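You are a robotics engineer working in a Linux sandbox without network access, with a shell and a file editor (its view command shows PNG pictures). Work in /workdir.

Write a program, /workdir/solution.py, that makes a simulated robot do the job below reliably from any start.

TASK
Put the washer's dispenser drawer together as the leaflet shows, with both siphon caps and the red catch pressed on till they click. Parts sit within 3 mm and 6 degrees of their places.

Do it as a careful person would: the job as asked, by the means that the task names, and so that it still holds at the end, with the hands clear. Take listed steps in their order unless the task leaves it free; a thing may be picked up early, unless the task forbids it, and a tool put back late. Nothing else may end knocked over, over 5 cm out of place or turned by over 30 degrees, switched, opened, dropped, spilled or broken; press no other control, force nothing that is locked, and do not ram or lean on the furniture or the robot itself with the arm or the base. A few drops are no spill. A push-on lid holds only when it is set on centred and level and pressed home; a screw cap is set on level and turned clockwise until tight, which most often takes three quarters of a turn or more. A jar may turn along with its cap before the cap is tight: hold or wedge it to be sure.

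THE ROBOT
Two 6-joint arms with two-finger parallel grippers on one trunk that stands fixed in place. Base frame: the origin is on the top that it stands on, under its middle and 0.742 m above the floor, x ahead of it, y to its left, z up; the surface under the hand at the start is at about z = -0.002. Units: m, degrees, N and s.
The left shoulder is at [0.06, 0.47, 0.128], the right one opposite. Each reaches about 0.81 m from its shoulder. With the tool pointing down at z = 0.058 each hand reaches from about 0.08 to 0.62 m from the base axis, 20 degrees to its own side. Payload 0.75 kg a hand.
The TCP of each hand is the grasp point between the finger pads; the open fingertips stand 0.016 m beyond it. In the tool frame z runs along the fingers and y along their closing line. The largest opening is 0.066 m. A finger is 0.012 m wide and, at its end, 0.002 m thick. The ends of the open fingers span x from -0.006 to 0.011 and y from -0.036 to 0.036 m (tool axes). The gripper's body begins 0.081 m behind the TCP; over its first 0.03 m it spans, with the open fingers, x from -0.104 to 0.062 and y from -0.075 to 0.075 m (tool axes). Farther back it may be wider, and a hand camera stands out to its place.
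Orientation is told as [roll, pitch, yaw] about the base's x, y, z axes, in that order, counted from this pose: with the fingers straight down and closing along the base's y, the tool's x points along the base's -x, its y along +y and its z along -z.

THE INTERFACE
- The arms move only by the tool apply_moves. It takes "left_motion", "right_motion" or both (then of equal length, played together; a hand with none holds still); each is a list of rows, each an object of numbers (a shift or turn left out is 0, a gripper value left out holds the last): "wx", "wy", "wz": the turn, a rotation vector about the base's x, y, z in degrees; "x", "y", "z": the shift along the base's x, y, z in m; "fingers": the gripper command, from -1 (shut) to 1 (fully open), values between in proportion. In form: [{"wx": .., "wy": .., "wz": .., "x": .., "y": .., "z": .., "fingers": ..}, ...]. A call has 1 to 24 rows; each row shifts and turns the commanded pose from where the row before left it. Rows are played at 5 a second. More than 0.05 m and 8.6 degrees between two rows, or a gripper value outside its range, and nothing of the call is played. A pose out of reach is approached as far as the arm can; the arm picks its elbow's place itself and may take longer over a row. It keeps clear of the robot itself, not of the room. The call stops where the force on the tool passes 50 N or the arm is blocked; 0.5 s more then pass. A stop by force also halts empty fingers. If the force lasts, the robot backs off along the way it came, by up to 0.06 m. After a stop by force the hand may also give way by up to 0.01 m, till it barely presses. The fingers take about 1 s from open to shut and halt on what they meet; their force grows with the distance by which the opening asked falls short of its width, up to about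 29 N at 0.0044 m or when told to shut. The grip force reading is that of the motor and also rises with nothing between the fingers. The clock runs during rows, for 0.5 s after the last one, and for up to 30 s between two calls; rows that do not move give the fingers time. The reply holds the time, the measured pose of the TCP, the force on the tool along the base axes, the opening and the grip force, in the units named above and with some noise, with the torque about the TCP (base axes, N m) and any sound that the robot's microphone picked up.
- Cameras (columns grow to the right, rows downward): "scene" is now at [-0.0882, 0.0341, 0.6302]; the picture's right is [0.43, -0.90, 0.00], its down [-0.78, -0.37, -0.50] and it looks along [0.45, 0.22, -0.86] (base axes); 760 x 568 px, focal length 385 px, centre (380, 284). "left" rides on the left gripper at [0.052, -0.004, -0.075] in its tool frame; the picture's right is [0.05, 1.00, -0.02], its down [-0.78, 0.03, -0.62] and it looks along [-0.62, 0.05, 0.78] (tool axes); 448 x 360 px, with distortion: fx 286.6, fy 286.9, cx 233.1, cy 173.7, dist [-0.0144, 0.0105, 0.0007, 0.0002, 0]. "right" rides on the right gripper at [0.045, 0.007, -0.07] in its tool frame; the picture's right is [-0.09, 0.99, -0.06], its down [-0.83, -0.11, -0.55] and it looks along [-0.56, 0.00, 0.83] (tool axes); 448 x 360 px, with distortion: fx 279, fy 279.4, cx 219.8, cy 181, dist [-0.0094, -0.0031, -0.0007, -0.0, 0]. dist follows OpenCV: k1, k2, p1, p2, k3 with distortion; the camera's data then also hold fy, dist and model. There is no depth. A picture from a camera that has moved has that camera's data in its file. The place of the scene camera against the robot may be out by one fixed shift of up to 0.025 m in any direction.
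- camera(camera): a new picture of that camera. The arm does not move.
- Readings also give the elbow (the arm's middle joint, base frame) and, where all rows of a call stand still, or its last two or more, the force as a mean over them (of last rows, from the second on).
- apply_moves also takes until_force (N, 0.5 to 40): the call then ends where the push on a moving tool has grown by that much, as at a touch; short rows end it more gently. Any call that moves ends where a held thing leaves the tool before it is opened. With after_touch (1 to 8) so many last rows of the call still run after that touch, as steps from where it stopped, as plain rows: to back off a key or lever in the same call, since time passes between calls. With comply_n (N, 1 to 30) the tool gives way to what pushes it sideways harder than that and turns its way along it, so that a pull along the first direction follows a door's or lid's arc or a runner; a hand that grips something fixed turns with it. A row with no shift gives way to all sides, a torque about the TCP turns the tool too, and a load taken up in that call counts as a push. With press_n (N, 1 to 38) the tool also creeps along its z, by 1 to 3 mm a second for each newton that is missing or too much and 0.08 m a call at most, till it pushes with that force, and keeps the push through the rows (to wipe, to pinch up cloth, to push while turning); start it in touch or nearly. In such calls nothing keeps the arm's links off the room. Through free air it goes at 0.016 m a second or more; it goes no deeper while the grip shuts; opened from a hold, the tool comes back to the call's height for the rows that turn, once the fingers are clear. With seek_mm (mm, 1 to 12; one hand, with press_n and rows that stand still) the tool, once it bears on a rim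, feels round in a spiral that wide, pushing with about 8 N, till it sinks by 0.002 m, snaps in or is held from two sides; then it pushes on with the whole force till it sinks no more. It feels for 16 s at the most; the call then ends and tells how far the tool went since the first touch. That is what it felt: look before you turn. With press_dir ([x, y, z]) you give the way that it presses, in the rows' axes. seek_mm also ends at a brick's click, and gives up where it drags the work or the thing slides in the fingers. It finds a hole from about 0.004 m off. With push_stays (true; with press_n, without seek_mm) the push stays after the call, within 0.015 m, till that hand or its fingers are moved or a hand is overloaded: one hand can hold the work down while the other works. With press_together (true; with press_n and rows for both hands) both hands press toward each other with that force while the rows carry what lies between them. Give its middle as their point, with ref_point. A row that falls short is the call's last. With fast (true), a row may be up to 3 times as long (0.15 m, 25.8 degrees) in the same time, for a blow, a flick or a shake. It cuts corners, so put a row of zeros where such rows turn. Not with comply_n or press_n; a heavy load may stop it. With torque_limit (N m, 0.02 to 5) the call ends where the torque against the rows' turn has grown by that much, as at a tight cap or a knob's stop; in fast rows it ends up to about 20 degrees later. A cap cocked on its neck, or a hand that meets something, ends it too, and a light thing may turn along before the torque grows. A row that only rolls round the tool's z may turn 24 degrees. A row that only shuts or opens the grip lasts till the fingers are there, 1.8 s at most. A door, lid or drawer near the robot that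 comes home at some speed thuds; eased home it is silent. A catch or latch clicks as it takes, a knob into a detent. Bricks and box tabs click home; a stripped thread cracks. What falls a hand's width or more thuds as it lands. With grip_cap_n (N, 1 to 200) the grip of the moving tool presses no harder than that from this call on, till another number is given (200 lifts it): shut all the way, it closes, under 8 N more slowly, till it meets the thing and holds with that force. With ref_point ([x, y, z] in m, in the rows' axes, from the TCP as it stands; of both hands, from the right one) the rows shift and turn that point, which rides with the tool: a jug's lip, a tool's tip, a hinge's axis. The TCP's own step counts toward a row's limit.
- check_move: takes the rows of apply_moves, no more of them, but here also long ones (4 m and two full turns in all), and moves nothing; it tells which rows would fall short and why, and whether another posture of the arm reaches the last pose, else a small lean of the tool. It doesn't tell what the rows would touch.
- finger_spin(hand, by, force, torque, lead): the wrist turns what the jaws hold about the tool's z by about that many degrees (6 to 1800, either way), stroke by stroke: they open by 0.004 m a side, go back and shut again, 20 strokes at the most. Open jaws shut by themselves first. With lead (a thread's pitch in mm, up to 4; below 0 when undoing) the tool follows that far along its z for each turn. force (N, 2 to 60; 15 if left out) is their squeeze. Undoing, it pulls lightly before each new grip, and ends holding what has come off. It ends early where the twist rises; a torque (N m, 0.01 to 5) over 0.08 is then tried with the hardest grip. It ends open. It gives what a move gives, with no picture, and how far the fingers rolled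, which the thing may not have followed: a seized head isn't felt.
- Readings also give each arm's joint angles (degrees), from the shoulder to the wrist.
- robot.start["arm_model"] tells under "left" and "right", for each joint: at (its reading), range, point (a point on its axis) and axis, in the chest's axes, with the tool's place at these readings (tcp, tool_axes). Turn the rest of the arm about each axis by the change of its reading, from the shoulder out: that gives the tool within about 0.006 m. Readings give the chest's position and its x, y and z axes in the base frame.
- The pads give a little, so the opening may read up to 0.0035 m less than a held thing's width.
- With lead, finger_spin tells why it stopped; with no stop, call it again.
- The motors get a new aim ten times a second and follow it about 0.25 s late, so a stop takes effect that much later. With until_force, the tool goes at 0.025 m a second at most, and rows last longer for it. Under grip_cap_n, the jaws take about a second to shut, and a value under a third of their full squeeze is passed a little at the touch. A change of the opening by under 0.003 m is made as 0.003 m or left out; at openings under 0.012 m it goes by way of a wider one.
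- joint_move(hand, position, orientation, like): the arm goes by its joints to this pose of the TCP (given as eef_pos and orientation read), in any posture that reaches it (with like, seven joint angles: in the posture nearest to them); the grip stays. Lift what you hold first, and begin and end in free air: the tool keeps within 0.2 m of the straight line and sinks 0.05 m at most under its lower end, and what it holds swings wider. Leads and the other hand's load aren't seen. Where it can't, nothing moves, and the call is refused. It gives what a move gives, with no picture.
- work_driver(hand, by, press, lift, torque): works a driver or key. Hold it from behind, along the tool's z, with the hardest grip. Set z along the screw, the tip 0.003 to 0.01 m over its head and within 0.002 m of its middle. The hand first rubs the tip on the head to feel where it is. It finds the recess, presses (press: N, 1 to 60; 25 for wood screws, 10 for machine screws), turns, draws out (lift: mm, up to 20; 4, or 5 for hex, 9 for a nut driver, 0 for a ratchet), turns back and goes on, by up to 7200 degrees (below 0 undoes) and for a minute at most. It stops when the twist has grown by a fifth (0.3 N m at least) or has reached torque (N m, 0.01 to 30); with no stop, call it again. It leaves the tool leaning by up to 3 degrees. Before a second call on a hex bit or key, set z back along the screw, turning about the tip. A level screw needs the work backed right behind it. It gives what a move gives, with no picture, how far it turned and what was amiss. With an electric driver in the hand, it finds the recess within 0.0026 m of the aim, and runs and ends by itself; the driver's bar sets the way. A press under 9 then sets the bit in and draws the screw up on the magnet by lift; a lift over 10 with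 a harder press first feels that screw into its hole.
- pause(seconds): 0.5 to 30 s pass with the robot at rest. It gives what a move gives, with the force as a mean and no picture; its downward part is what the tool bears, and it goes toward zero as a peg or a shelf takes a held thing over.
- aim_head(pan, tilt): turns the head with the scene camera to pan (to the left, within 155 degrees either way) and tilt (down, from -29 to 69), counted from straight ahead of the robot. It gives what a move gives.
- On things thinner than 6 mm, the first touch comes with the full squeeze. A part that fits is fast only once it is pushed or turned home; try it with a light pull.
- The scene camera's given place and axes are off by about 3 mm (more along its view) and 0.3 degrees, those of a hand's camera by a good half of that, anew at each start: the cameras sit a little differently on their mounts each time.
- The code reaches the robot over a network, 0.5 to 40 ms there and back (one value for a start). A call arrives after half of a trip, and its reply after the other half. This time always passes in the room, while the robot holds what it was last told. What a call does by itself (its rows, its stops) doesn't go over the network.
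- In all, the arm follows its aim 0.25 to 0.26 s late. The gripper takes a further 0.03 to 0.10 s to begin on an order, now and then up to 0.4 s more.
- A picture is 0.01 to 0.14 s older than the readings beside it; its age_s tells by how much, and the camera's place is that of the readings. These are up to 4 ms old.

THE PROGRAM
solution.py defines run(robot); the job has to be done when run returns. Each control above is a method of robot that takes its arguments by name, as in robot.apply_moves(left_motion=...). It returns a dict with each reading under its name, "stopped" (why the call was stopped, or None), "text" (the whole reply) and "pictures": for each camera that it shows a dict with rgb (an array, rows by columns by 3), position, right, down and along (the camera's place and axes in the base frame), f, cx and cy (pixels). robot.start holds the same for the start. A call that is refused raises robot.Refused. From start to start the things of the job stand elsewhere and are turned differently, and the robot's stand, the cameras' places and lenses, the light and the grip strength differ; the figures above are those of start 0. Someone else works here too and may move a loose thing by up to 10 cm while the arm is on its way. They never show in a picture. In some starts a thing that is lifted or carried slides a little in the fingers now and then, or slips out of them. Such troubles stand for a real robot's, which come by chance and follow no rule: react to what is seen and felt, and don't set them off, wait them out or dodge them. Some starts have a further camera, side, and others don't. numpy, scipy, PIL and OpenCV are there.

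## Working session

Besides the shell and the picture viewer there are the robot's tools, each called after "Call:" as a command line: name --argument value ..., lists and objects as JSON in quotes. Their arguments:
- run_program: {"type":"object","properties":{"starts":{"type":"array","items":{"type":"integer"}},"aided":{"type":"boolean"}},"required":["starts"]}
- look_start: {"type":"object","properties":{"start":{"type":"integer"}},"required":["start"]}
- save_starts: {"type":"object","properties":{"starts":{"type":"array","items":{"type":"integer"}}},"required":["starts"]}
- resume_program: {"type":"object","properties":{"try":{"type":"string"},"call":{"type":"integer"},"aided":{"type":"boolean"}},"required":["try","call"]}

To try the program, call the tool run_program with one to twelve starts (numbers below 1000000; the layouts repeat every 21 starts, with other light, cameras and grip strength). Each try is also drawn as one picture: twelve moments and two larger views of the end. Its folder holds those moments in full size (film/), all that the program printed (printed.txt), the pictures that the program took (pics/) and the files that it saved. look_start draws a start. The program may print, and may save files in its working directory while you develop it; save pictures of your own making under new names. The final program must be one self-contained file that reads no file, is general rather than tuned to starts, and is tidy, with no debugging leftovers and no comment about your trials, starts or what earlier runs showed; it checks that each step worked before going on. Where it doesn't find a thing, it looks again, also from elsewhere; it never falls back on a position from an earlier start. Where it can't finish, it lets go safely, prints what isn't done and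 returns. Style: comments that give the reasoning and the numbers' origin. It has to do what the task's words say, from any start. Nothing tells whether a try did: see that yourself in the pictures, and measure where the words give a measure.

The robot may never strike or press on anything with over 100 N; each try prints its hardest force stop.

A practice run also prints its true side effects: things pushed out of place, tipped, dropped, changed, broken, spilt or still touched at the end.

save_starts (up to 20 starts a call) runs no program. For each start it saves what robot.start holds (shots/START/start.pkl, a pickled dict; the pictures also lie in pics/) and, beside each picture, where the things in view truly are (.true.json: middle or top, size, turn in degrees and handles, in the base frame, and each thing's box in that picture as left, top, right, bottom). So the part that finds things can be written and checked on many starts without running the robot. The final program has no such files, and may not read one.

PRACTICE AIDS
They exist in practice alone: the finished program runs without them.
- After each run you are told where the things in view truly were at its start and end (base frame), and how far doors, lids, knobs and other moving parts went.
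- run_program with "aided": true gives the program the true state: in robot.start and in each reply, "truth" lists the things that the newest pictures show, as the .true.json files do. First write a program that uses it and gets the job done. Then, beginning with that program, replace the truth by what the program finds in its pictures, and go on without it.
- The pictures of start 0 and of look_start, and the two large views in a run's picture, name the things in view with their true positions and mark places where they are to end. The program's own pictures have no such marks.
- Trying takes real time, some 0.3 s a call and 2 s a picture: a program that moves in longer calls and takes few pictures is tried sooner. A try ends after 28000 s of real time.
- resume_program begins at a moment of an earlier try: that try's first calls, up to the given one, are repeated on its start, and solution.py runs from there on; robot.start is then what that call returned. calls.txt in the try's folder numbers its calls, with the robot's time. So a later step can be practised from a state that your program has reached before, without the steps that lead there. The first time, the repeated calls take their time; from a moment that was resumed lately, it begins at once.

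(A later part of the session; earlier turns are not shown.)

```bash
cd /workdir && cat src/h_space.py src/i_plan.py
```

```text
# ----------------------------------------------------------------------------------------
# Free space and routes
# ----------------------------------------------------------------------------------------

def skin(corners, spacing):
    """Points along all the lines between a small solid's corners."""
    points = np.vstack([np.linspace(a, b, int(np.linalg.norm(b - a) / spacing) + 2)
                        for a, b in itertools.combinations(corners, 2)])
    kept = np.unique((points / spacing).round(), axis=0, return_index=True)[1]
    return np.vstack([corners, points[kept]])


FINGER_SKIN = np.vstack([skin(FINGER_END, 6 * MM), skin(FINGER_ROOT[8:], 15 * MM)])
BODY_SKIN = np.vstack([skin(box, 18 * MM) for box in HAND_BODY])


def hand_points(arm, width):
    camera = block(10, 10, (-17, 3)) * MM + arm.bracket[:3, 3]
    return np.vstack(finger_solids(width, [FINGER_SKIN]) + [BODY_SKIN, camera])


class Space:
    """A height map of the table and what stands on it, but for the things `without`."""

    # The head's post leans back from the base frame's origin.
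    POST_FOOT, POST_WAY, POST_RADIUS = np.array([0, 0, 0.12]), unit([-0.3, 0, 1]), 0.028

    def __init__(self, world, without=()):
        self.floor = world.table
        self.top = world.unknown_heights() + np.float32(world.table)
        stands = [((0, 0), 0.055, 0.075), ((0, 0), 0.037, 0.135)]
        stands += [(arm.chain.shoulder[:2], 0.065, 0.16) for arm in world.arms]
        for place, radius, height in stands:
            self._raise(rod(radius / MM, (0, height / MM)) * MM + np.r_[place, 0], [])
        for arm in world.arms:  # the robot keeps its hands out of this box round an arm's foot
            self._raise(block(104, 104, (0, 85)) * MM + arm.chain.shoulder * [1, 1, 0], [])
        for thing in world.things:
            if thing.pose is not None and thing.holder is None and thing not in without:
                for solid in thing.model.shape.parts:
                    corners = [apply(thing.pose, part * world.scale) for part in solid]
                    self._raise(corners[0], corners[1:] if thing.pose[2, 2] > 0.99 else [])
        self._grown = {}

    def add_arm(self, arm, load):
        """Count another arm's hand and forearm, and the corners of its load, as obstacles."""
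        elbow, wrist = arm.chain.frames(arm.q)[1][2:4]
        forearm = np.vstack([joint + block(30, 30, 30) * MM for joint in (elbow, wrist)])
        for corners in [apply(arm.tool(), box) for box in HAND_BODY] + [forearm] + load:
            self._raise(corners, [])

    def _raise(self, corners, hollows):
        layer = np.full_like(self.top, -1)
        for part, height in [(corners, corners[:, 2].max())] + [(h, h[:, 2].min()) for h in hollows]:
            cv2.fillConvexPoly(layer, cv2.convexHull(cells_of(part)), float(height))
        np.maximum(self.top, layer, self.top)

    def heights(self, points, margin):
        """The highest thing within `margin` of each point, seen from above."""
        if margin not in self._grown:
            disc = cv2.getStructuringElement(cv2.MORPH_ELLIPSE, (2 * round(margin / CELL) + 1,) * 2)
            self._grown[margin] = cv2.dilate(self.top, disc)
        cells = cells_of(points).clip(0, MAP_SIZE - 1)
        return self._grown[margin][cells[:, 1], cells[:, 0]]

    def gap(self, points, margin):
        """The least height of points over everything that is within `margin` beside them."""
        post = np.linalg.norm(np.cross(points - self.POST_FOOT, self.POST_WAY), axis=1).min()
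        return min((points[:, 2] - self.heights(points, margin)).min(), post - self.POST_RADIUS)


def joint_line(arm, a, b, step):
    """Joint readings from a to b, about `step` of the tool's way apart and slower at both ends."""
    poses = [arm.chain.tool(q) for q in np.linspace(a, b, 7)]
    ways = np.array([difference(T, U) for T, U in zip(poses[1:], poses)])
    rows = max(np.linalg.norm(ways[:, :3], axis=1).sum() / step,
               np.linalg.norm(ways[:, 3:], axis=1).sum() / (6 * DEG), np.abs(b - a).max() / (7 * DEG))
    t = np.linspace(0, 1, int(rows) + 3)[1:]
    return list(a + np.outer(t - 0.06 * np.sin(2 * math.pi * t), b - a))


def drawn_in(arm, q, rise, reach):
    """The posture with the wrist higher and at most `reach` from the shoulder."""
    T, points, _ = arm.chain.frames(q)
    wrist = points[3] + rise * UP - arm.chain.shoulder
    out = np.linalg.norm(wrist[:2])
    wrist[:2] *= min(1, math.sqrt(max(reach ** 2 - wrist[2] ** 2, 0.2 ** 2)) / out)
    result = arm.chain.joints(shifted(T, arm.chain.shoulder + wrist - points[3]), q)
    if result is None:
        return q
    return result if arm.strain(result) < 3 else np.r_[result[:3], q[3:]]


def route(arm, goal, space, points, step):
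    """The lowest of a few arched ways to `goal` that keeps these points of the tool clear."""
    def gap(q):
        return space.gap(apply(arm.tool(q), points), 16 * MM)

    wanted = min(22 * MM, gap(arm.q) - 2 * MM, gap(goal) - 2 * MM)
    tight = []
    for rise, reach in [(0, 1), (0.04, 0.59), (0.1, 0.58), (0.1, 0.45), (0.2, 0.5), (0.12, 0.3)]:
        stops = [arm.q, goal]
        if rise:
            stops[1:1] = [drawn_in(arm, q, rise, reach) for q in stops]
        path = [q for a, b in zip(stops, stops[1:]) for q in joint_line(arm, a, b, step)]
        least = min(map(gap, path + list((np.array(path[1:]) + path[:-1]) / 2)))
        if least >= wanted and not any(arm.refusals(path)):
            return path
        if min(wanted, 0) - 0.01 < least < wanted:
            tight.append((least, path))
    for _, path in sorted(tight, key=lambda option: -option[0]):
        if not any(arm.refusals(path)):
            return path
    arm.barred.append(goal)
    raise Trouble("there is no clear way for the %s arm" % arm.hand)


def viewpoints(arm, space, target, distance, tilts):
    """Clear postures, with their costs, from which the hand's camera looks at a point.

    The camera is aimed some 35 degrees off the fingers, so a tilt of 35 looks straight down.
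    """
    mount, points = arm.mount(), hand_points(arm, OPEN)
    for yaw, (rank, tilt) in itertools.product(range(0, 360, 20), enumerate(tilts)):
        rotation = turn_z(yaw * DEG) @ FINGERS_DOWN @ turn_y(tilt * DEG)
        T = pose(rotation, target - rotation @ (mount[:3, 3] + mount[:3, 2] * distance))
        q = arm.joints_for(T)
        if arm.strain(q) < 5 and space.gap(apply(T, points), 16 * MM) > 18 * MM:
            yield arm.strain(q) + 0.6 * rank + 0.3 * np.abs(q - arm.q).max(), q


# ----------------------------------------------------------------------------------------
# The leaflet's steps, and choosing a hand and a grip for each
# ----------------------------------------------------------------------------------------

class Grip:
    """The pads pinch `width` mm at `point` of a part. They close along the y axis of `frame`, a
    rotation of the part's axes; the hand leans by `lean` degrees about that line, camera side up."""

    def __init__(self, point, width, frame, lean, cost, deeper):
        self.point, self.width, self.cost = np.array(point) * MM, width * MM, cost
        self.rotation = frame @ FINGERS_DOWN @ turn_y(lean * DEG)
        self.pad = PAD - [0, 0, deeper * MM]

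    def tool(self, scale):
        return pose(self.rotation, self.point * scale - self.rotation @ self.pad)

    def as_held(self, held):
        """This grip as it has turned out, with the part at `held` in the tool's frame."""
        grip = copy.copy(self)
        grip.rotation, grip.point, grip.pad = held[:3, :3].T, np.zeros(3), held[:3, 3]
        return grip

    def opening(self, scale, spare):
        return min(OPEN, self.width * scale + spare)


# Leans with their costs. A part that stands is taken from above, leaning only for reach. One
# that lies has to turn by a right angle: about half of it at the table and half at its seat.
FROM_ABOVE = [(0, 0), (12, 0.3), (-12, 0.3), (24, 1), (-24, 1.2), (34, 2)]
ASLANT = [(40, 0), (45, 0.2), (35, 0.2), (-45, 2), (-50, 2)]
# These only serve to move or turn a part on the table.
CROSSWISE = [(90, 0), (-90, 0), (70, 1), (-70, 1), (110, 1), (-110, 1), (135, 2), (-135, 2)]
ALONG_X, ALONG_Y, ALONG_Z = turn_z(90 * DEG), np.eye(3), turn_x(-90 * DEG)
REVERSED = turn_z(180 * DEG)


def grips(point, width, frames, leans, cost=0.0, deeper=0.0):
    return [Grip(point, width, frame, lean, cost + extra, deeper) for frame in frames for lean, extra in leans]


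class Step:
    """A part and its seat on its `ground`, the height over the seat at which it meets the rim, and
    how closely it has to be placed there along each axis (all in mm). A part that `sidles` comes
    down that far beside its seat and feels its way in from there, while the other hand watches."""

    def __init__(self, name, ground, seat, mouth, play, all_grips, clicks=False, sidles=(0, 0, 0)):
        self.name, self.ground, self.grips, self.clicks = name, ground, all_grips, clicks
        self.seat, self.mouth, self.play, self.sidles = (np.array(v) * MM for v in (seat, mouth, play, sidles))


# Each grip is as deep as the walls round the seat let the fingertips go. The gate is taken
# across its tab: the jaws then centre it where its slot is tightest, and the camera sees its face.
GATE_GRIPS = (grips((0, 0, 42), 28, [ALONG_X], FROM_ABOVE + [(-34, 1.6)])
              + grips((0, 0, 42), 8, [ALONG_Y], FROM_ABOVE, 4)
              + grips((0, 0, 43), 28, [ALONG_X], ASLANT + CROSSWISE, 3, deeper=-4))
CATCH_GRIPS = (grips((0, 0, 12), 28, [ALONG_X], ASLANT + FROM_ABOVE + CROSSWISE, deeper=-0.5)
               + grips((0, 0, 11), 22, [ALONG_Z, ALONG_Z @ REVERSED], FROM_ABOVE, 2))
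INSERT_GRIPS = (grips((0, 0, 39.5), 52.4, [ALONG_X], FROM_ABOVE)
                + grips((0, 0, 42), 52.4, [ALONG_X], FROM_ABOVE, 0.5)
                + grips((0, 0, 41), 52.4, [ALONG_X], ASLANT + CROSSWISE, 3))
BLEACH_GRIPS = INSERT_GRIPS + grips((0, 24.6, 39), 3.2, [ALONG_Y, REVERSED], FROM_ABOVE + ASLANT, 6)
SOFTENER_GRIPS = INSERT_GRIPS + grips((0, 39.6, 39), 3.2, [ALONG_Y, REVERSED], FROM_ABOVE + ASLANT, 6)
CAP_GRIPS = (grips((0, 0, 48), 23, [ALONG_Y], ASLANT + FROM_ABOVE, deeper=2.5)
             + grips((0, 0, 29), 18, [ALONG_Y], CROSSWISE, deeper=2)
             + grips((0, 0, 27), 54, [ALONG_Z, ALONG_Z @ REVERSED], [(0, 0)], 4))
FASCIA_GRIPS = grips((0, -1.35, 58.5), 13.9, [ALONG_Y, REVERSED], FROM_ABOVE)
DRAWER_GRIPS = (grips((-62.5, -15, 29), 3, [ALONG_X, ALONG_X @ REVERSED], FROM_ABOVE)
                + grips((-28, 92, 29), 3, [ALONG_Y, REVERSED], FROM_ABOVE, 0.5))

STEPS = [
    Step("gate", "drawer", (-28.5, 23.5, 4), 32, (0.5, 0.7, 9), GATE_GRIPS),
    Step("catch", "drawer", (34, 75.5, 30.5), 11, (0.7, 0.7, 9), CATCH_GRIPS, clicks=True),
    Step("bleach insert", "drawer", (34, 30.5, 4), 32, (0.9, 0.9, 9), BLEACH_GRIPS),
    Step("softener insert", "drawer", (34, -41.5, 4), 52, (0.9, 0.9, 9), SOFTENER_GRIPS),
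    Step("bleach cap", "bleach insert", (0, 0, 8), 28, (0.8, 0.8, 9), CAP_GRIPS, clicks=True),
    Step("softener cap", "softener insert", (0, 0, 8), 28, (0.8, 0.8, 9), CAP_GRIPS, clicks=True),
    # The fascia's guides drop between a plate and the taller front wall, with 0.6 mm to spare.
    Step("fascia", "drawer", (0, -99.8, 3), 48, (0.5, 1.2, 2), FASCIA_GRIPS, sidles=(0, -2, 0)),
]
SLIDE = Step("drawer", None, (0, 0, 0), 0, 0, DRAWER_GRIPS)

# An arm takes a part, turned by `twin`, with a grip. `goal` is the twin of the part to put on
# its seat or, for a stop on the way, its pose on the table.
Carry = collections.namedtuple("Carry", "arm grip twin goal is_stop")

PICK_SPARE, DROP_SPARE = 16 * MM, 8 * MM  # how much wider than the part the jaws open
STOP_COST = 5


def backed_off(T, by):
    return shifted(T, -by * T[:3, 2])


class Planner:
    def __init__(self, world, step, without=()):
        self.world, self.step, self.thing = world, step, world[step.name]
        self.space = Space(world, [self.thing, *without])

    def has_room(self, T):
        points = apply(T, self.thing.model.shape.points * self.world.scale)
        return self.space.heights(points, 12 * MM).max() < self.world.table + MM

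    def cost(self, arm, poses, opening, play=math.inf):
        """The cost of passing through these tool poses, if they have to be met within `play`."""
        cost = max(arm.strain(arm.joints_for(T)) for T in poses)
        if cost < math.inf:
            # With the elbow bent by less than 70 degrees, the arm begins to move in jerks.
            cost += 0.2 * MM / play * max(70 - arm.joints_for(poses[1])[2] / DEG, 0)
            points = hand_points(arm, opening)
            tips = points[:, 2] > -15 * MM
            for T in poses:
                placed = apply(T, points)
                if self.space.gap(placed[tips], 0) < 0.5 * MM or self.space.gap(placed[~tips], 4 * MM) < 4 * MM:
                    return math.inf
                cost += 0.7 * (self.space.gap(placed[tips], 4 * MM) < 0.5 * MM)
                cost += 0.7 * (self.space.gap(placed[~tips], 16 * MM) < 8 * MM)
        return cost

    def options(self, T, picking, rise, among=None, play=math.inf):
        """For each (arm, grip) that works on the part at T: its cost and the part's best twin."""
        scale, result = self.world.scale, {}
        for arm, grip in among or itertools.product(self.world.arms, self.step.grips):
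            opening = grip.opening(scale, PICK_SPARE if picking else DROP_SPARE)
            for twin in self.thing.model.twins:
                tool = T @ twin @ grip.tool(scale)
                if abs(tool[2, 1]) < 0.14 and tool[2, 2] < -0.45:
                    poses = [tool, shifted(tool, rise * UP)] + [backed_off(tool, 0.045)] * picking
                    cost = self.cost(arm, poses, opening, play) + grip.cost / 2
                    if cost < result.get((arm, grip), [math.inf])[0]:
                        result[arm, grip] = cost, twin
        return result

    def endings(self, seat, among=None):
        return self.options(seat, False, self.step.mouth + 0.025, among, self.step.play.min())

    def stops(self, arms):
        """Poses, with their costs, in which the part could rest within easy reach of these arms."""
        world, model = self.world, self.thing.model
        room = cv2.distanceTransform(np.uint8(self.space.top < world.table + MM), cv2.DIST_L2, 5) * CELL
        room -= np.sort(model.shape.high - model.shape.low)[0] / 2
        cost = 8 * np.maximum(0.06 - room, 0) + 100 * ((room < 0.014) | (MAP_XY[..., 0] < 0.08))
        for arm in world.arms:
            reach = np.linalg.norm(MAP_XY - arm.chain.shoulder[:2], axis=2)
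            cost += 100 * (reach < 0.2) + 40 * (reach - 0.36) ** 2 * (arm in arms)
        for _ in range(20):
            at = np.unravel_index(cost.argmin(), cost.shape)
            for rank, rest in enumerate(model.rests if cost[at] < 100 else ()):
                for yaw in range(0, 360 // len(model.twins) if abs(rest[2, 2]) > 0.9 else 360, 30):
                    T = model.resting(turn_z(yaw * DEG) @ rest, MAP_XY[at], world.table, world.scale)
                    if self.has_room(T):
                        yield cost[at] + rank, T
            cost[np.linalg.norm(MAP_XY - MAP_XY[at], axis=2) < 0.035] = 100

    def plan(self, seat, held=None, direct=True):
        """The cheapest next carry towards the seat, for a part at rest or already `held` in a grip.

        A stop on the table lets the other hand take over, or the same one with another grip.
        """
        thing = self.thing
        picks = {(thing.holder, held): (0, None)} if held else self.options(thing.pose, True, 0.035)
        if not picks:
            return None
        least, best = math.inf, None
        for key, (cost, twin) in self.endings(seat, picks).items() if direct else ():
            if picks[key][0] + cost < least:
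                least, best = picks[key][0] + cost, Carry(*key, picks[key][1], twin, False)
        ends = self.endings(seat) if least > STOP_COST else {}
        if not ends:
            return best
        first, last = (min(choice, key=lambda key: choice[key][0]) for choice in (picks, ends))
        for stop_cost, stop in self.stops({first[0], last[0]}):
            if STOP_COST + stop_cost + picks[first][0] + ends[last][0] < least:
                drops = self.options(stop, False, 0.035, picks)
                again = self.options(stop, True, 0.035, ends) if drops else {}
                if again:
                    key = min(drops, key=lambda key: picks[key][0] + drops[key][0])
                    cost = STOP_COST + stop_cost + picks[key][0] + drops[key][0] \
                        + min(again[other][0] + ends[other][0] for other in again)
                    if cost < least:
                        least, best = cost, Carry(*key, picks[key][1], stop @ drops[key][1], True)
        return best

    def plan_set_down(self, held):
        """Any carry that leaves the held part at rest on the table."""
        key = (self.thing.holder, held)
        for _, stop in self.stops({key[0]}):
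            for _, twin in self.options(stop, False, 0.035, [key]).values():
                return Carry(*key, None, stop @ twin, True)
        return None


def plan_slide(world, step, seat, home):
    """Where a seat is hard to reach: a slide of the drawer that makes it much easier.

    The drawer stays within 35 mm and 20 degrees of `home`, so it still counts as in its place.
    """
    drawer = world["drawer"]
    placer, mover = (Planner(world, each, world.load_of(drawer)) for each in (step, SLIDE))

    def effort(T):
        return min([cost for cost, _ in placer.endings(T @ inverse(drawer.pose) @ seat).values()] + [math.inf])

    least, best = effort(drawer.pose) - 4, None
    picks = mover.options(drawer.pose, True, 0.035) if least > 0 else {}
    for way, yaw in itertools.product(range(0, 360, 30), (0, -10, 10, -20, 20)) if picks else ():
        T = nudged(home, np.r_[turn_z(way * DEG)[0] * 0.035, 0, 0, yaw * DEG])
        cost = effort(T) + abs(yaw) / 50 if mover.has_room(T) else math.inf
        for key, (extra, _) in mover.options(T, False, 0.035, picks).items() if cost < least else ():
            if cost + (picks[key][0] + extra) / 2 < least:
                least, best = cost + (picks[key][0] + extra) / 2, Carry(*key, np.eye(4), T, True)
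    return best
```

```bash
cd /workdir && cat src/e_arm.py src/d_picture.py
```

```text
# ----------------------------------------------------------------------------------------
# Driving a soft arm
# ----------------------------------------------------------------------------------------

class Trouble(Exception):
    """A step didn't go as planned; whoever catches this looks again and decides anew."""


class Impossible(Exception):
    """The job can't be finished."""


OPEN = 0.066
ROW_KEYS, ROW_UNITS = ("x", "y", "z", "wx", "wy", "wz"), np.repeat([1, DEG], 3)


class Arm:
    """One arm with its gripper and camera.

    `errors` is what the pictures have shown about it: six joint offsets, then shift and turn
    of its base, then shift and turn of its camera. Poses that go in and out are true poses.
    """

    # The motors act as springs (degrees per N m) and stick within a band (degrees) that
    # widens with the load on the shoulder and elbow gears. Measured with slow small steps.
    GIVE = np.array([0.17, 0.165, 0.125, 0.8, 0.5, 1.0]) * DEG
    STICK = np.array([0.17, 0.25, 0.28, 0.18, 0.21, 0.1]) * DEG
    STICK_BY_LOAD = np.array([0, 0.53, 0.53, 0, 0, 0])

    def __init__(self, robot, hand):
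        start = robot.start
        self.robot, self.hand = robot, hand
        self.chain = Chain(start, hand)
        self.bracket = inverse(read_pose(start, hand)) @ Picture(start["pictures"][hand]).told
        self.errors = np.zeros(18)
        # What the commands still lack: a shift and a turn, joint offsets, and wider bands.
        self.trim = np.zeros(18)
        self.trim_cov = np.diag(np.repeat([2 * MM, 0.2 * DEG, 0.1 * DEG], [3, 3, 12]) ** 2)
        self.barred = []  # postures in which the robot would meet itself
        self.snaps = 0
        self._read(start)
        self.command = self.chain.tool(self.q + self._lag(self.q, np.zeros(6)))

    def _read(self, reply):
        rough = self.chain.from_reading(reply[self.hand + "_joint angles"])
        fine = self.chain.joints(read_pose(reply, self.hand), rough)
        self.q = rough if fine is None or np.abs(fine - rough).max() > 3 * DEG else fine
        self.force = np.array(reply[self.hand + "_force"])
        self.width = reply[self.hand + "_width"]
        self.snaps += bool(re.search("heard:.*(snap|click)", reply.get("text", "")))

    def base(self):
        rotation, shoulder = turn(self.errors[9:12]), self.chain.shoulder
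        return pose(rotation, shoulder + self.errors[6:9] - rotation @ shoulder)

    def mount(self):
        return nudged(self.bracket, self.errors[12:])

    def tool(self, q=None):
        return self.base() @ self.chain.tool((self.q if q is None else q) + self.errors[:6])

    def joints_for(self, T):
        q = self.chain.joints(inverse(self.base()) @ T)
        return None if q is None else q - self.errors[:6]

    def strain(self, q):
        """A posture's cost: a straight elbow or wrist and joints near a limit steer badly."""
        if q is None or self.chain.room(q) < 4 * DEG or q[2] < 22 * DEG or q[4] < 12 * DEG:
            return math.inf
        if self.barred and np.abs(self.barred - q).max(1).min() < 6 * DEG:
            return math.inf
        slack = np.array([self.chain.room(q) / 20, (q[2] - 15 * DEG) / 45, q[4] / 40]) / DEG
        return 6 * np.sum(np.maximum(1 - slack, 0) ** 2)

    def _lag(self, q, way, push=0.0):
        """How far the command has to lead joints that move that way and push down so hard."""
        T, points, axes = self.chain.frames(q)
        # Weights (N) that act at the elbow, the wrist and the TCP stand for the links' masses.
        loads = [(2, points[2], 6.9), (3, points[3], 9.0), (6, T[:3, 3], 2.75 - push)]
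        sag = np.zeros(6)
        for joints, point, weight in loads:
            sag[:joints] += weight * np.cross(point - points, axes)[:joints, 2] * self.GIVE[:joints]
        return way * (self.STICK + self.STICK_BY_LOAD * np.abs(sag)) - sag + self._terms(q, way) @ self.trim

    def _terms(self, q, way):
        return np.c_[np.linalg.pinv(self.chain.jacobian(q), 0.01), np.eye(6), np.diag(way)]

    def _learn(self, short, way, travel):
        """A Kalman step for the trim from how far the joints fell short of their aim."""
        root = math.sqrt(min(travel, 1) + 0.01)
        drift = np.repeat([0.15 * MM, 0.01 * DEG, 0.07 * DEG * root, 0.02 * DEG * root], [3, 3, 6, 6])
        self.trim_cov += np.diag(drift ** 2)
        H = self._terms(self.q, way)
        # A joint that wasn't sent anywhere may stand anywhere in its band, and tells nothing.
        noise = H[:, :6] @ spread_of(0.4, 0.1) @ H[:, :6].T + np.diag(np.where(np.abs(way) == 1, 0.1 * DEG, 1) ** 2)
        gain = self.trim_cov @ H.T @ np.linalg.inv(H @ self.trim_cov @ H.T + noise)
        self.trim += gain @ short
        self.trim_cov -= gain @ H @ self.trim_cov

    def _play(self, rows, **options):
        for first in range(0, len(rows), 24):
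            try:
                reply = self.robot.apply_moves(**{self.hand + "_motion": rows[first:first + 24]}, **options)
            except self.robot.Refused as refusal:
                raise Trouble(str(refusal)) from refusal
            self._read(reply)
            for row in rows[first:first + 24]:
                self.command = nudged(self.command, [row.get(key, 0) for key in ROW_KEYS] * ROW_UNITS)
            if reply["stopped"]:
                self.command = read_pose(reply, self.hand)
                raise Trouble(reply["stopped"])
            if "out of reach" in reply["text"]:
                raise Trouble("the %s arm fell short" % self.hand)

    def _rows(self, aims, split=True):
        rows, at = [], self.command
        for aim in map(self.chain.tool, aims):
            step = difference(aim, at) / ROW_UNITS
            n = 1 + split * int(max(np.linalg.norm(step[:3]) / 0.049, np.linalg.norm(step[3:]) / 8.5))
            rows += [dict(zip(ROW_KEYS, (step / n).tolist()))] * n
            at = aim
        return rows

    def refusals(self, path):
        """Asks the robot at which of some 16 points of a path the arm would fall short."""
        points = path[::-(len(path) // 17 + 1)][::-1]
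        rows = self._rows([q + self._lag(q, np.zeros(6)) for q in points], split=False)
        text = self.robot.check_move(**{self.hand + "_motion": rows})["text"]
        listed = re.search(r"fall short: row ([\d, ]+)", text)
        numbers = re.findall(r"\d+", listed.group(1)) if listed else []
        return [str(n + 1) in numbers for n in range(len(rows))]

    def reaches(self, T):
        q = self.joints_for(T)
        if q is not None and self.refusals(list(np.linspace(self.q, q, 7)[1:]))[-1]:
            self.barred.append(q)
        return self.strain(q) < math.inf

    def follow(self, path, free=True, **options):
        """Go through these joint readings. In free air, learn from what is left over."""
        before = self.q
        ways = np.clip(np.diff([before] + list(path), axis=0) / (0.08 * DEG), -1, 1)
        # The first aim only takes up the slack, so that all joints set off together.
        aims = [before + self._lag(before, 0.7 * ways[0])]
        aims += [q + self._lag(q, way) for q, way in zip(path, ways)]
        self._play(self._rows(aims + aims[-1:]), **options)
        if free:
            short = np.clip(path[-1] - self.q, -DEG, DEG)
            stuck = np.abs(self.q - before) < 0.03 * DEG
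            short[stuck] += 0.2 * DEG * ways[-1, stuck]
            self._learn(short, ways[-1], np.abs(self.q - before).max())

    def line(self, T, step=0.015):
        """Joint readings along the straight way to T."""
        start = self.tool()
        way = difference(T, start)
        n = int(max(np.linalg.norm(way[:3]) / step, np.linalg.norm(way[3:]) / (4 * DEG))) + 1
        path = [self.joints_for(nudged(start, way * k / n)) for k in range(1, n + 1)]
        if any(q is None or self.chain.room(q) < 0 for q in path) \
                or np.abs(np.diff([self.q] + path, axis=0)).max() > 40 * DEG:
            raise Trouble("a pose is out of reach")
        return path

    def move(self, T, step=0.015, free=True):
        """Straight to T. A long way down ends at a touch; 20 N is well above the joints' friction."""
        guard = {"until_force": 20} if T[2, 3] < self.tool()[2, 3] - 8 * MM else {}
        self.follow(self.line(T, step), free, **guard)

    def miss(self, T, point):
        """How far that point of the tool is from where it would be at T."""
        return apply(self.tool(), point) - apply(T, point)

    def push(self, T, force):
        """Bear straight down from T with about that force."""
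        q = self.joints_for(T)
        way = np.linalg.solve(self.chain.jacobian(q), [0, 0, -2 * MM, 0, 0, 0]) / (0.15 * DEG)
        self._play(self._rows([q + self._lag(q, np.clip(way, -1, 1), force)]))

    def fingers(self, width, rows=2):
        self._play([{"fingers": float(np.clip(2 * width / OPEN - 1, -1, 1))}] * rows)


# ----------------------------------------------------------------------------------------
# Pictures, and fitting a model's edges to them
# ----------------------------------------------------------------------------------------

def pixels_at(image, uv):
    """Bilinear look-up; uv has the shape (rows, columns, 2)."""
    return cv2.remap(image, uv.astype(np.float32), None, cv2.INTER_LINEAR,
                     borderMode=cv2.BORDER_CONSTANT)


class Picture:
    def __init__(self, data):
        self.rgb = data["rgb"]
        self.size = np.array(self.rgb.shape[1::-1])
        self.focal = np.array([data["f"], data.get("fy", data["f"])])
        self.centre = np.array([data["cx"], data["cy"]])
        self.lens = np.array(data.get("dist", np.zeros(5)), float)
        axes = np.c_[data["right"], data["down"], data["along"]]
        self.told = pose(Rotation.from_matrix(axes).as_matrix(), data["position"])
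        self.hidden = np.zeros(self.rgb.shape[:2], np.uint8)
        self._slopes = {}

    def project(self, points):
        """Pixels of points given in the camera's frame (OpenCV's lens model)."""
        xy = np.clip(points[..., :2] / np.maximum(points[..., 2:], 2 * MM), -30, 30)
        x, y = xy[..., 0], xy[..., 1]
        r2 = np.minimum(x * x + y * y, 1.6)
        k1, k2, p1, p2, k3 = self.lens
        radial = 1 + r2 * (k1 + r2 * (k2 + r2 * k3))
        bent = np.stack([x * radial + 2 * p1 * x * y + p2 * (r2 + 2 * x * x),
                         y * radial + 2 * p2 * x * y + p1 * (r2 + 2 * y * y)], -1)
        return bent * self.focal + self.centre

    def rays(self, uv):
        uv = np.asarray(uv, float)
        points = np.concatenate([(uv - self.centre) / self.focal, np.ones(uv.shape[:-1] + (1,))], -1)
        for _ in range(3):
            points[..., :2] += (uv - self.project(points)) / self.focal
        return unit(points)

    def hide(self, corners, margin):
        """Mark what a convex solid (corners in the camera's frame) covers."""
        outline = cv2.convexHull(self.project(corners).round().astype(np.int32))
        cv2.fillConvexPoly(self.hidden, outline, 1)
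        cv2.polylines(self.hidden, [outline], True, 1, 2 * margin)

    def shows(self, uv, border=3):
        within = np.all((uv > border) & (uv < self.size - 1 - border), -1)
        at = np.clip(uv, 0, self.size - 1).round().astype(int)
        return within & (self.hidden[at[..., 1], at[..., 0]] == 0)

    def slopes(self, blur):
        """Colour gradients in units of a step's height, relative to the local brightness."""
        if blur not in self._slopes:
            image = self.rgb.astype(np.float32)
            smooth = cv2.GaussianBlur(image, (0, 0), blur)
            level = cv2.blur(cv2.dilate(smooth.max(2), np.ones((9, 9))), (41, 41)) + 40
            gain = (2.5 * math.hypot(blur, 1.2) / 8 / level * (self.hidden == 0))[..., None]
            self._slopes[blur] = [cv2.Sobel(smooth, cv2.CV_32F, dx, 1 - dx) * gain for dx in (1, 0)]
        return self._slopes[blur]


BRIGHTER = np.array([0.33, 0.33, 0.33])


class Outline:
    """The edges of a model that a picture should show, the model being at T in the camera's frame.

    `others` are (model, pose, depth) of things that spoil an edge if they lie on its line of
    sight within `depth` times its distance. The normals point from an edge's marked side (the
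    part, or its lit top face) to the other side.
    """

    def __init__(self, picture, model, scale, T, others=(), thin=1):
        shape = model.shape
        eye = inverse(T)[:3, 3] / scale
        sight = eye - shape.points
        facing = np.einsum("nkj,nj->nk", shape.normals, unit(sight))
        front = facing > 0
        index = np.flatnonzero((front[:, 0] != front[:, 1]) | (shape.sharp & front[:, 0]))[::thin]
        far = np.linalg.norm(sight[index], axis=1)
        index = index[~shape.blocks(shape.points[index], unit(sight[index]), far)]
        points = apply(T, shape.points[index] * scale)
        seen = picture.shows(picture.project(points)) & (points[:, 2] > 20 * MM)
        for other, U, depth in others:
            local = apply(inverse(U), points[seen] * depth) / scale
            way = inverse(U)[:3, 3] / scale - local
            seen[seen] = ~other.shape.blocks(local, unit(way), np.linalg.norm(way, axis=1))
        self.share = shape.length[index[seen]].sum() / max(shape.length[index].sum(), 1e-9)
        self.index = index = index[seen]
        self.points, points = shape.points[index] * scale, points[seen]
        self.uv = picture.project(points)

        def drawn(way):
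            return (picture.project(points + way @ T[:3, :3].T * 1e-5) - self.uv) * 1e5

        along = drawn(shape.along[index])
        self.length = np.linalg.norm(along, axis=1) * shape.length[index] * scale * thin
        self.normal = unit(along[:, ::-1] * [1, -1])
        u, v = shape.normals[index, 0], shape.normals[index, 1]
        contour = front[index, 0] != front[index, 1]
        beyond = shape.points[index] + unit(u + v) * 0.3 * MM
        self.rim = contour & ~shape.blocks(beyond, -unit(sight[index]), np.full(len(index), 1.0))
        top = (shape.normals[index, :, 2] > 0.9) & (facing[index] > 0.1)
        self.lit = ~self.rim & top.any(1)
        outward = np.where(contour[:, None], u + v, np.where(top[:, :1], v, u))
        self.normal *= np.where(np.sum(drawn(outward) * self.normal, 1) < 0, -1, 1)[:, None]
        # Other creases and steps show only faintly, and either way round.
        self.weight = self.length * np.where(self.rim, 1.0, np.where(self.lit, model.lit, model.faint))
        self.paints, self.picture = model.paints, picture

    def response(self, uv, blur):
        """How well the picture at uv (samples x trials x 2) shows each sample's edge."""
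        dx, dy = (pixels_at(slope, uv) for slope in self.picture.slopes(blur))
        normal = self.normal.astype(np.float32)
        fall = -(dx * normal[:, None, :1] + dy * normal[:, None, 1:])
        result = fall @ BRIGHTER.astype(np.float32)
        faint = ~self.rim & ~self.lit
        result[faint] = np.abs(result[faint])
        result[self.rim] = (fall[self.rim] @ self.paints.T).max(2)
        return np.maximum(result, 0)

    def best_shift(self, reach, blur=2.0):
        """The shift within `reach` pixels that lays the outline best on the picture's edges."""
        steps = np.arange(-(reach // 2.5), reach // 2.5 + 1) * 2.5
        shifts = np.array([(a, b) for a in steps for b in steps if math.hypot(a, b) <= reach])
        strength = self.response(self.uv[:, None] + shifts, blur)
        score = self.weight @ (strength / (strength + 0.15)) / self.weight.sum()
        score *= 1 - 0.15 * np.sum(shifts ** 2, 1) / reach ** 2
        return shifts[score.argmax()], score.max()

    def matches(self, reach, blur):
        """Offset along each normal to the likeliest edge, and that edge's strength."""
        steps = np.arange(-reach - 1, reach + 1.01, 0.5)
        r = self.response(self.uv[:, None] + self.normal[:, None] * steps[:, None], blur)
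        before, here, after = r[:, :-4], r[:, 2:-2], r[:, 4:]
        peak = (here >= r[:, 1:-3]) & (here > r[:, 3:-1])
        merit = peak * here / (here + 0.25) * np.exp(-(steps[2:-2] / reach) ** 2)
        n, k = np.arange(len(r)), merit.argmax(1)
        bend = np.minimum(before[n, k] - 2 * here[n, k] + after[n, k], -1e-6)
        offset = steps[k + 2] + np.clip((before[n, k] - after[n, k]) / (2 * bend), -0.5, 0.5)
        return offset, here[n, k] * peak[n, k]


class Fit:
    """A model's pose in the camera's frame, found by pulling its edges onto the picture's.

    `spread` is the covariance of the guess (shift, turn; camera's axes). Afterwards `support`
    is the part of the outline that lies on edges, `evidence` its length in pixels, and
    `information` and `pull` are the picture's normal equations at `pose`.
    """

    NOISE = 0.35     # pixels, for each STRETCH pixels of edge: neighbours err alike
    STRETCH = 20.0

    def __init__(self, picture, model, scale, guess, spread, others=(), start=None,
                 reaches=(7, 5, 3, 2, 2)):
        self.pose = guess if start is None else start
        self.support = self.evidence = self.share = 0.0
        stiffness = np.linalg.inv(spread)
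        for reach in reaches:
            outline = Outline(picture, model, scale, self.pose, others, 2 if reach > 4 else 1)
            if len(outline.uv) < 8:
                self.support = self.evidence = 0.0
                return
            offset, strength = outline.matches(reach, 1.3 if reach > 4 else 0.7)
            aims = outline.uv + outline.normal * offset[:, None]
            clear = strength ** 2 / (strength ** 2 + 0.06 ** 2)
            for width in (reach, reach / 2, reach / 3, reach / 3):
                points = apply(self.pose, outline.points)
                miss = np.sum((aims - picture.project(points)) * outline.normal, 1)
                side = outline.normal * picture.focal / points[:, 2:]
                move = np.c_[side, -np.sum(side * points[:, :2], 1) / points[:, 2]]
                J = np.c_[move, np.cross(points - self.pose[:3, 3], move)]
                slack = 0.4 + width + 0.25 * MM * picture.focal[0] / points[:, 2]
                agree = clear / (1 + (miss / slack) ** 2) ** 2
                w = outline.weight * agree / (self.STRETCH * self.NOISE ** 2)
                self.information, pull = J.T @ (J * w[:, None]), J.T @ (w * miss)
                step = np.linalg.solve(self.information + stiffness,
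                                       pull + stiffness @ difference(guess, self.pose))
                self.pose, self.pull = nudged(self.pose, step), pull - self.information @ step
        self.outline, self.aims, self.agree = outline, aims, agree
        self.evidence, self.share = outline.weight @ agree, outline.share
        self.support = self.evidence / outline.weight.sum()
        away = difference(self.pose, guess)
        self.surprise = away @ stiffness @ away


def search_fit(picture, model, scale, guess, spread, others=()):
    """A fit from a guess that may be many pixels off: slide the whole outline first."""
    middle = apply(guess, model.shape.middle * scale)
    lever = np.c_[np.eye(3), -cross_matrix(middle - guess[:3, 3])]
    to_pixels = picture.focal[:, None] / middle[2] * np.c_[np.eye(2), -middle[:2] / middle[2]] @ lever
    scatter = to_pixels @ spread @ to_pixels.T
    reach = min(3 * math.sqrt(np.linalg.eigvalsh(scatter)[1]), 60)
    start = guess
    if reach > 5:
        outline = Outline(picture, model, scale, guess, others, 2)
        if len(outline.uv) >= 8:
            shift = outline.best_shift(reach)[0]
            start = nudged(guess, spread @ to_pixels.T @ np.linalg.solve(scatter + np.eye(2), shift))
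    return Fit(picture, model, scale, guess, spread, others, start)
```

```bash
cd /workdir/tmp && cat ed.py && cat tries.py && cat sum.sh lg.sh show.py && cat snap.py
```

```text
import glob
def edit(f,*pairs):
    p=glob.glob('/workdir/src/%s_*.py'%f)[0] if len(f)==1 else '/workdir/'+f;s=open(p).read()
    for a,b in zip(pairs[::2],pairs[1::2]):
        if isinstance(a,tuple):
            i=s.index(a[0]);j=s.index(a[1],i+1) if a[1] else len(s);s=s[:i]+b+s[j:]
        else:
            assert s.count(a)==1,(s.count(a),a);s=s.replace(a,b)
    open(p,'w').write(s)
import sys,re,glob
for r in sys.argv[1:]:
  for d in sorted(glob.glob('/workdir/runs/%03d_start%s'%(int(r.split('_')[0]),(r.split('_')+['*'])[1]))):
    o=[]
    for l in open(d+'/log.txt'):
        c=l[1:].split()[0];sh=lambda n:''.join(x[0] for x in n.split()) if ' ' in n else n[:2]
        m=re.search(r'PICK (.*) (left|right) lean (-?\d+)',l)
        if m: o.append('%s%s:%s%s'%('| ' if not o or last!=m[1] else '',sh(m[1]),m[2][0].upper(),m[3]));last=m[1]
        elif 'LOWER' in l: stop='mouth 0.0' in l;o+=['stop']*stop
        elif 'SUNK' in l:
            if 'False' in l: o.append('x%.0f'%float(l.split()[-1][:-1]))
            elif not stop: o.append('in')
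        elif 'PRESS' in l: o.append('P')
        elif 'snap' in l: o.append('snap')
        elif 'thud' in l: o.append('THUD@'+c)
        elif 'TROUBLE' in l: o.append('[%s %s]'%(c,' '.join(l.split('TROUBLE')[1].replace('the ','').split())[:26]))
        elif 'END cpu' in l: o.append('end '+c)
    print(d.split('/')[-1][4:].replace('start',''),' '.join(o))
#!/bin/bash
for r in "$@"; do d=$(printf "/workdir/runs/%03d_start%s" ${r%_*} ${r#*_}); echo "== $r"
grep -E "STEP.*\(|PICK|LOWER|SUNK|PRESS|TROUBLE|END cpu|TEXT|CHECK|lose" $d/log.txt | sed -E 's/ [0-9]+s\] +/] /; s/-0\.0/0/g; s/ s [0-9.]+ table.*//; s/ mouth.*//' | cut -c1-${W:-110}; done
#!/bin/bash
# lg.sh run_start from_call to_call
d=$(printf "/workdir/runs/%03d_start%s" ${1%_*} ${1#*_}); [ "$1" = dry ] && d=/tmp/dry
awk -v a=$2 -v b=$3 '{n=substr($1,2)+0} n>=a && n<=b' $d/log.txt | sed 's/ hand([^F]*F/ F/; s/ [0-9]*s\]  */] /; s/-0\.0/0/g; s/ w [0-9.]*$//' | cut -c1-${4:-150}
import sys,os
sys.path.insert(0,'/workdir/tmp')
from mont import mont
# usage: show.py cols scale run:call,call run:call
fs=[];labs=[]
for a in sys.argv[3:]:
    r,c=a.split(':');d=r if r[0]=='/' else 'runs/%03d_start%s'%(int(r.split('_')[0]),r.split('_')[1])
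    for k in c.split(','): fs.append('%s/v%03d.jpg'%(d,int(k)));labs.append(r[-8:]+':'+k)
if os.path.exists('tmp/a.png'): os.remove('tmp/a.png')
mont(fs,'tmp/a.png',int(sys.argv[1]),float(sys.argv[2]),True,labs)
from lib import *
from types import SimpleNamespace as NS
class Run:
    def __init__(s,r):
        s.name=r;s.d='/workdir/runs/%03d_start%s'%(int(r.split('_')[0]),r.split('_')[1]);s.start,s.rec,s.snap=pickle.load(open(s.d+'/rec.pkl','rb'))
    def world(s,c):
        w=World(NS(start=s.start));S=s.snap[c];A={a.hand:a for a in w.arms}
        for a,(e,q,wd) in zip(w.arms,S['arms']): a.errors,a.q,a.width=e.copy(),q,wd
        w.scale,w.table,w.cov=S['scale'],S['table'],S['cov'].copy()
        for t,(p,h,o,l) in zip(w.things,S['things']): t.pose,t.holder,t.on,t.lead=p,h and A[h],o and w[o],l
        return w
    def data(s,c): e=s.rec[c-1];return dict(e[2],rgb=cv2.imdecode(e[2]['rgb'],1))
    def view(s,w,c):
        S=s.snap[c];i=int(S['hand']=='right');a=w.arms[i];a.q,a.width=S['arms'][i][1:];return View(a,s.data(c),a.width)
    def truth(s,c): return {t['name']:t for t in s.rec[c-1][3] or []}
def over(w,v,z=2,box=None,only=None,gamma=1):
    im=cv2.resize((255*(v.picture.rgb[:,:,::-1]/255)**gamma).astype('u1'),None,fx=z,fy=z,interpolation=cv2.INTER_CUBIC);U=[]
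    for th in w.things:
        if th.pose is None: continue
        G=w.expect(v,th)[0];o=Outline(v.picture,th.model,w.scale,G,w.in_front(v,th,G))
        if th.name==box: U=o.uv
        if only and th.name not in only: continue
        for q,r,l in zip(o.uv,o.rim,o.lit): cv2.circle(im,tuple((((q+.5)*z-.5)*16).round().astype(int).tolist()),18,(255,0,255) if r else (0,0,255) if l else (0,255,255),-1,cv2.LINE_AA,4)
    if len(U): a=np.maximum(U.min(0)-15,0)*z;b=(U.max(0)+15)*z;im=im[int(a[1]):int(b[1]),int(a[0]):int(b[0])]
    return im
def show(ims,cols,labels=None,scale=1):
    if os.path.exists('/workdir/tmp/a.png'): os.remove('/workdir/tmp/a.png')
    mont(ims,'/workdir/tmp/a.png',cols,scale,True,labels)
```

```bash
cd /workdir && python tmp/tries.py 13 && ls runs | tail -30
```

```text
1 | ga:L12 [53 gate has swivelled in fing] x18 in ga:L0 [96 gate isn't where it was] [150 gate hasn't been found yet] end 187
13 | ga:L0 in | ca:L90 [95 catch isn't where it was] ca:R63 stop ca:R40 in P snap | bi:L0 [223 stopped in row 7 (left han] bi:L0 in | si:L0 in | bc:L63 stop bc:L40 in snap | sc:L40 in snap | fa:L12 x46 x50 x46 x47 x50 x48 x43 x55 x49 [614 fascia doesn't go in] stop fa:L0 x44 x50 x48 x45 x49 x48 x45 x56 x50 [771 fascia doesn't go in] stop fa:L0 x44 x50 x50 x47 x49 x50 x49 x47 x50 [944 fascia doesn't go in] stop fa:L0 x48 x50 x50 x48 x48 x44 x49 x46 x50 [1092 fascia doesn't go in] stop fa:L0 x47 x50 x50 x50 x51 x50 x50 x57 x51 [1240 fascia doesn't go in] stop end 1255
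15 | ga:L-34 in ga:L12 [92 gate isn't where it was] [141 gate hasn't been found yet] end 193
17 | ga:L0 in | ca:R75 stop ca:L40 [135 catch lies otherwise than ] ca:L90 stop [154 stopped in row 4 (left han] stop ca:L40 [169 catch lies otherwise than ] ca:L90 stop ca:L40 in P snap | bi:L0 in | si:R0 stop si:L0 in | bc:L90 stop bc:L40 snap in | sc:L45 snap in | fa:R0 [495 fascia isn't where it was] fa:R0 stop fa:L0 x57 x58 x58 x58 x58 x59 x59 x59 x58 [640 fascia doesn't go in] stop fa:L0 x44 x46 x48 [736 fascia has swivelled in fi] in end 776
19 | ga:R0 in | ca:L90 stop ca:L35 in P snap | bi:L24 in | si:L12 in | bc:L-50 snap in | sc:L40 snap in | fa:R24 stop fa:L0 x44 x46 x43 x45 x46 x46 x46 x44 x46 [616 fascia doesn't go in] stop fa:L0 x45 x45 x44 x46 x46 x46 x47 in end 823
2 | ga:L0 in | ca:L35 snap in | bi:L0 in | si:L0 in | bc:L45 in P snap | sc:L40 in P snap | fa:L0 x54 x54 x45 x55 x46 x45 x48 x54 x46 [599 fascia doesn't go in] stop fa:L0 [616 fascia isn't where it was] fa:L0 [622 fascia isn't where it was] fa:L0 [628 fascia isn't where it was] fa:L0 [634 fascia isn't where it was] fa:L0 THUD@652 [652 stopped in row 6 (left han] [665 no grip takes fascia to it] [675 no grip takes fascia to it] [685 no grip takes fascia to it] end 686
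3 | ga:L0 in | ca:R-90 stop ca:L40 [129 catch lies otherwise than ] ca:L90 stop ca:L40 [157 catch lies otherwise than ] ca:L40 in P snap | bi:L12 in | si:L0 in | bc:L35 snap in | sc:L45 in snap | fa:R0 stop fa:L0 x45 x45 x45 x53 x48 x51 x43 x52 x47 [588 fascia doesn't go in] stop fa:L0 x44 x44 x52 x53 x48 in fa:L0 x53 x54 x54 x54 x46 x54 x54 x54 x48 [848 fascia doesn't go in] stop fa:L0 x52 x52 x54 x53 x48 in fa:L0 x46 x56 x54 x53 x45 x55 x55 x55 x49 [1086 fascia doesn't go in] stop fa:L0 x53 x54 x54 x54 x45 x54 x54 x54 x48 [1209 fascia doesn't go in] stop end 1222
8 | ga:L-24 in | ca:R40 stop ca:L0 in P snap | bi:L0 in | si:L-12 in | bc:L40 in snap | sc:L40 snap in | dr:L0 | fa:R0 stop fa:L34 x55 x46 in end 539
009_start6
009_start7
009_start8
010_start0
010_start7
011_start0
012_start0
012_start7
013_start1
013_start13
013_start15
013_start17
013_start19
013_start2
013_start3
013_start8
014_start13
014_start2
014_start7
015_start19
015_start2
015_start4
016_start12
016_start18
016_start19
016_start4
016_start9
017_start12
017_start4
017_start9
```

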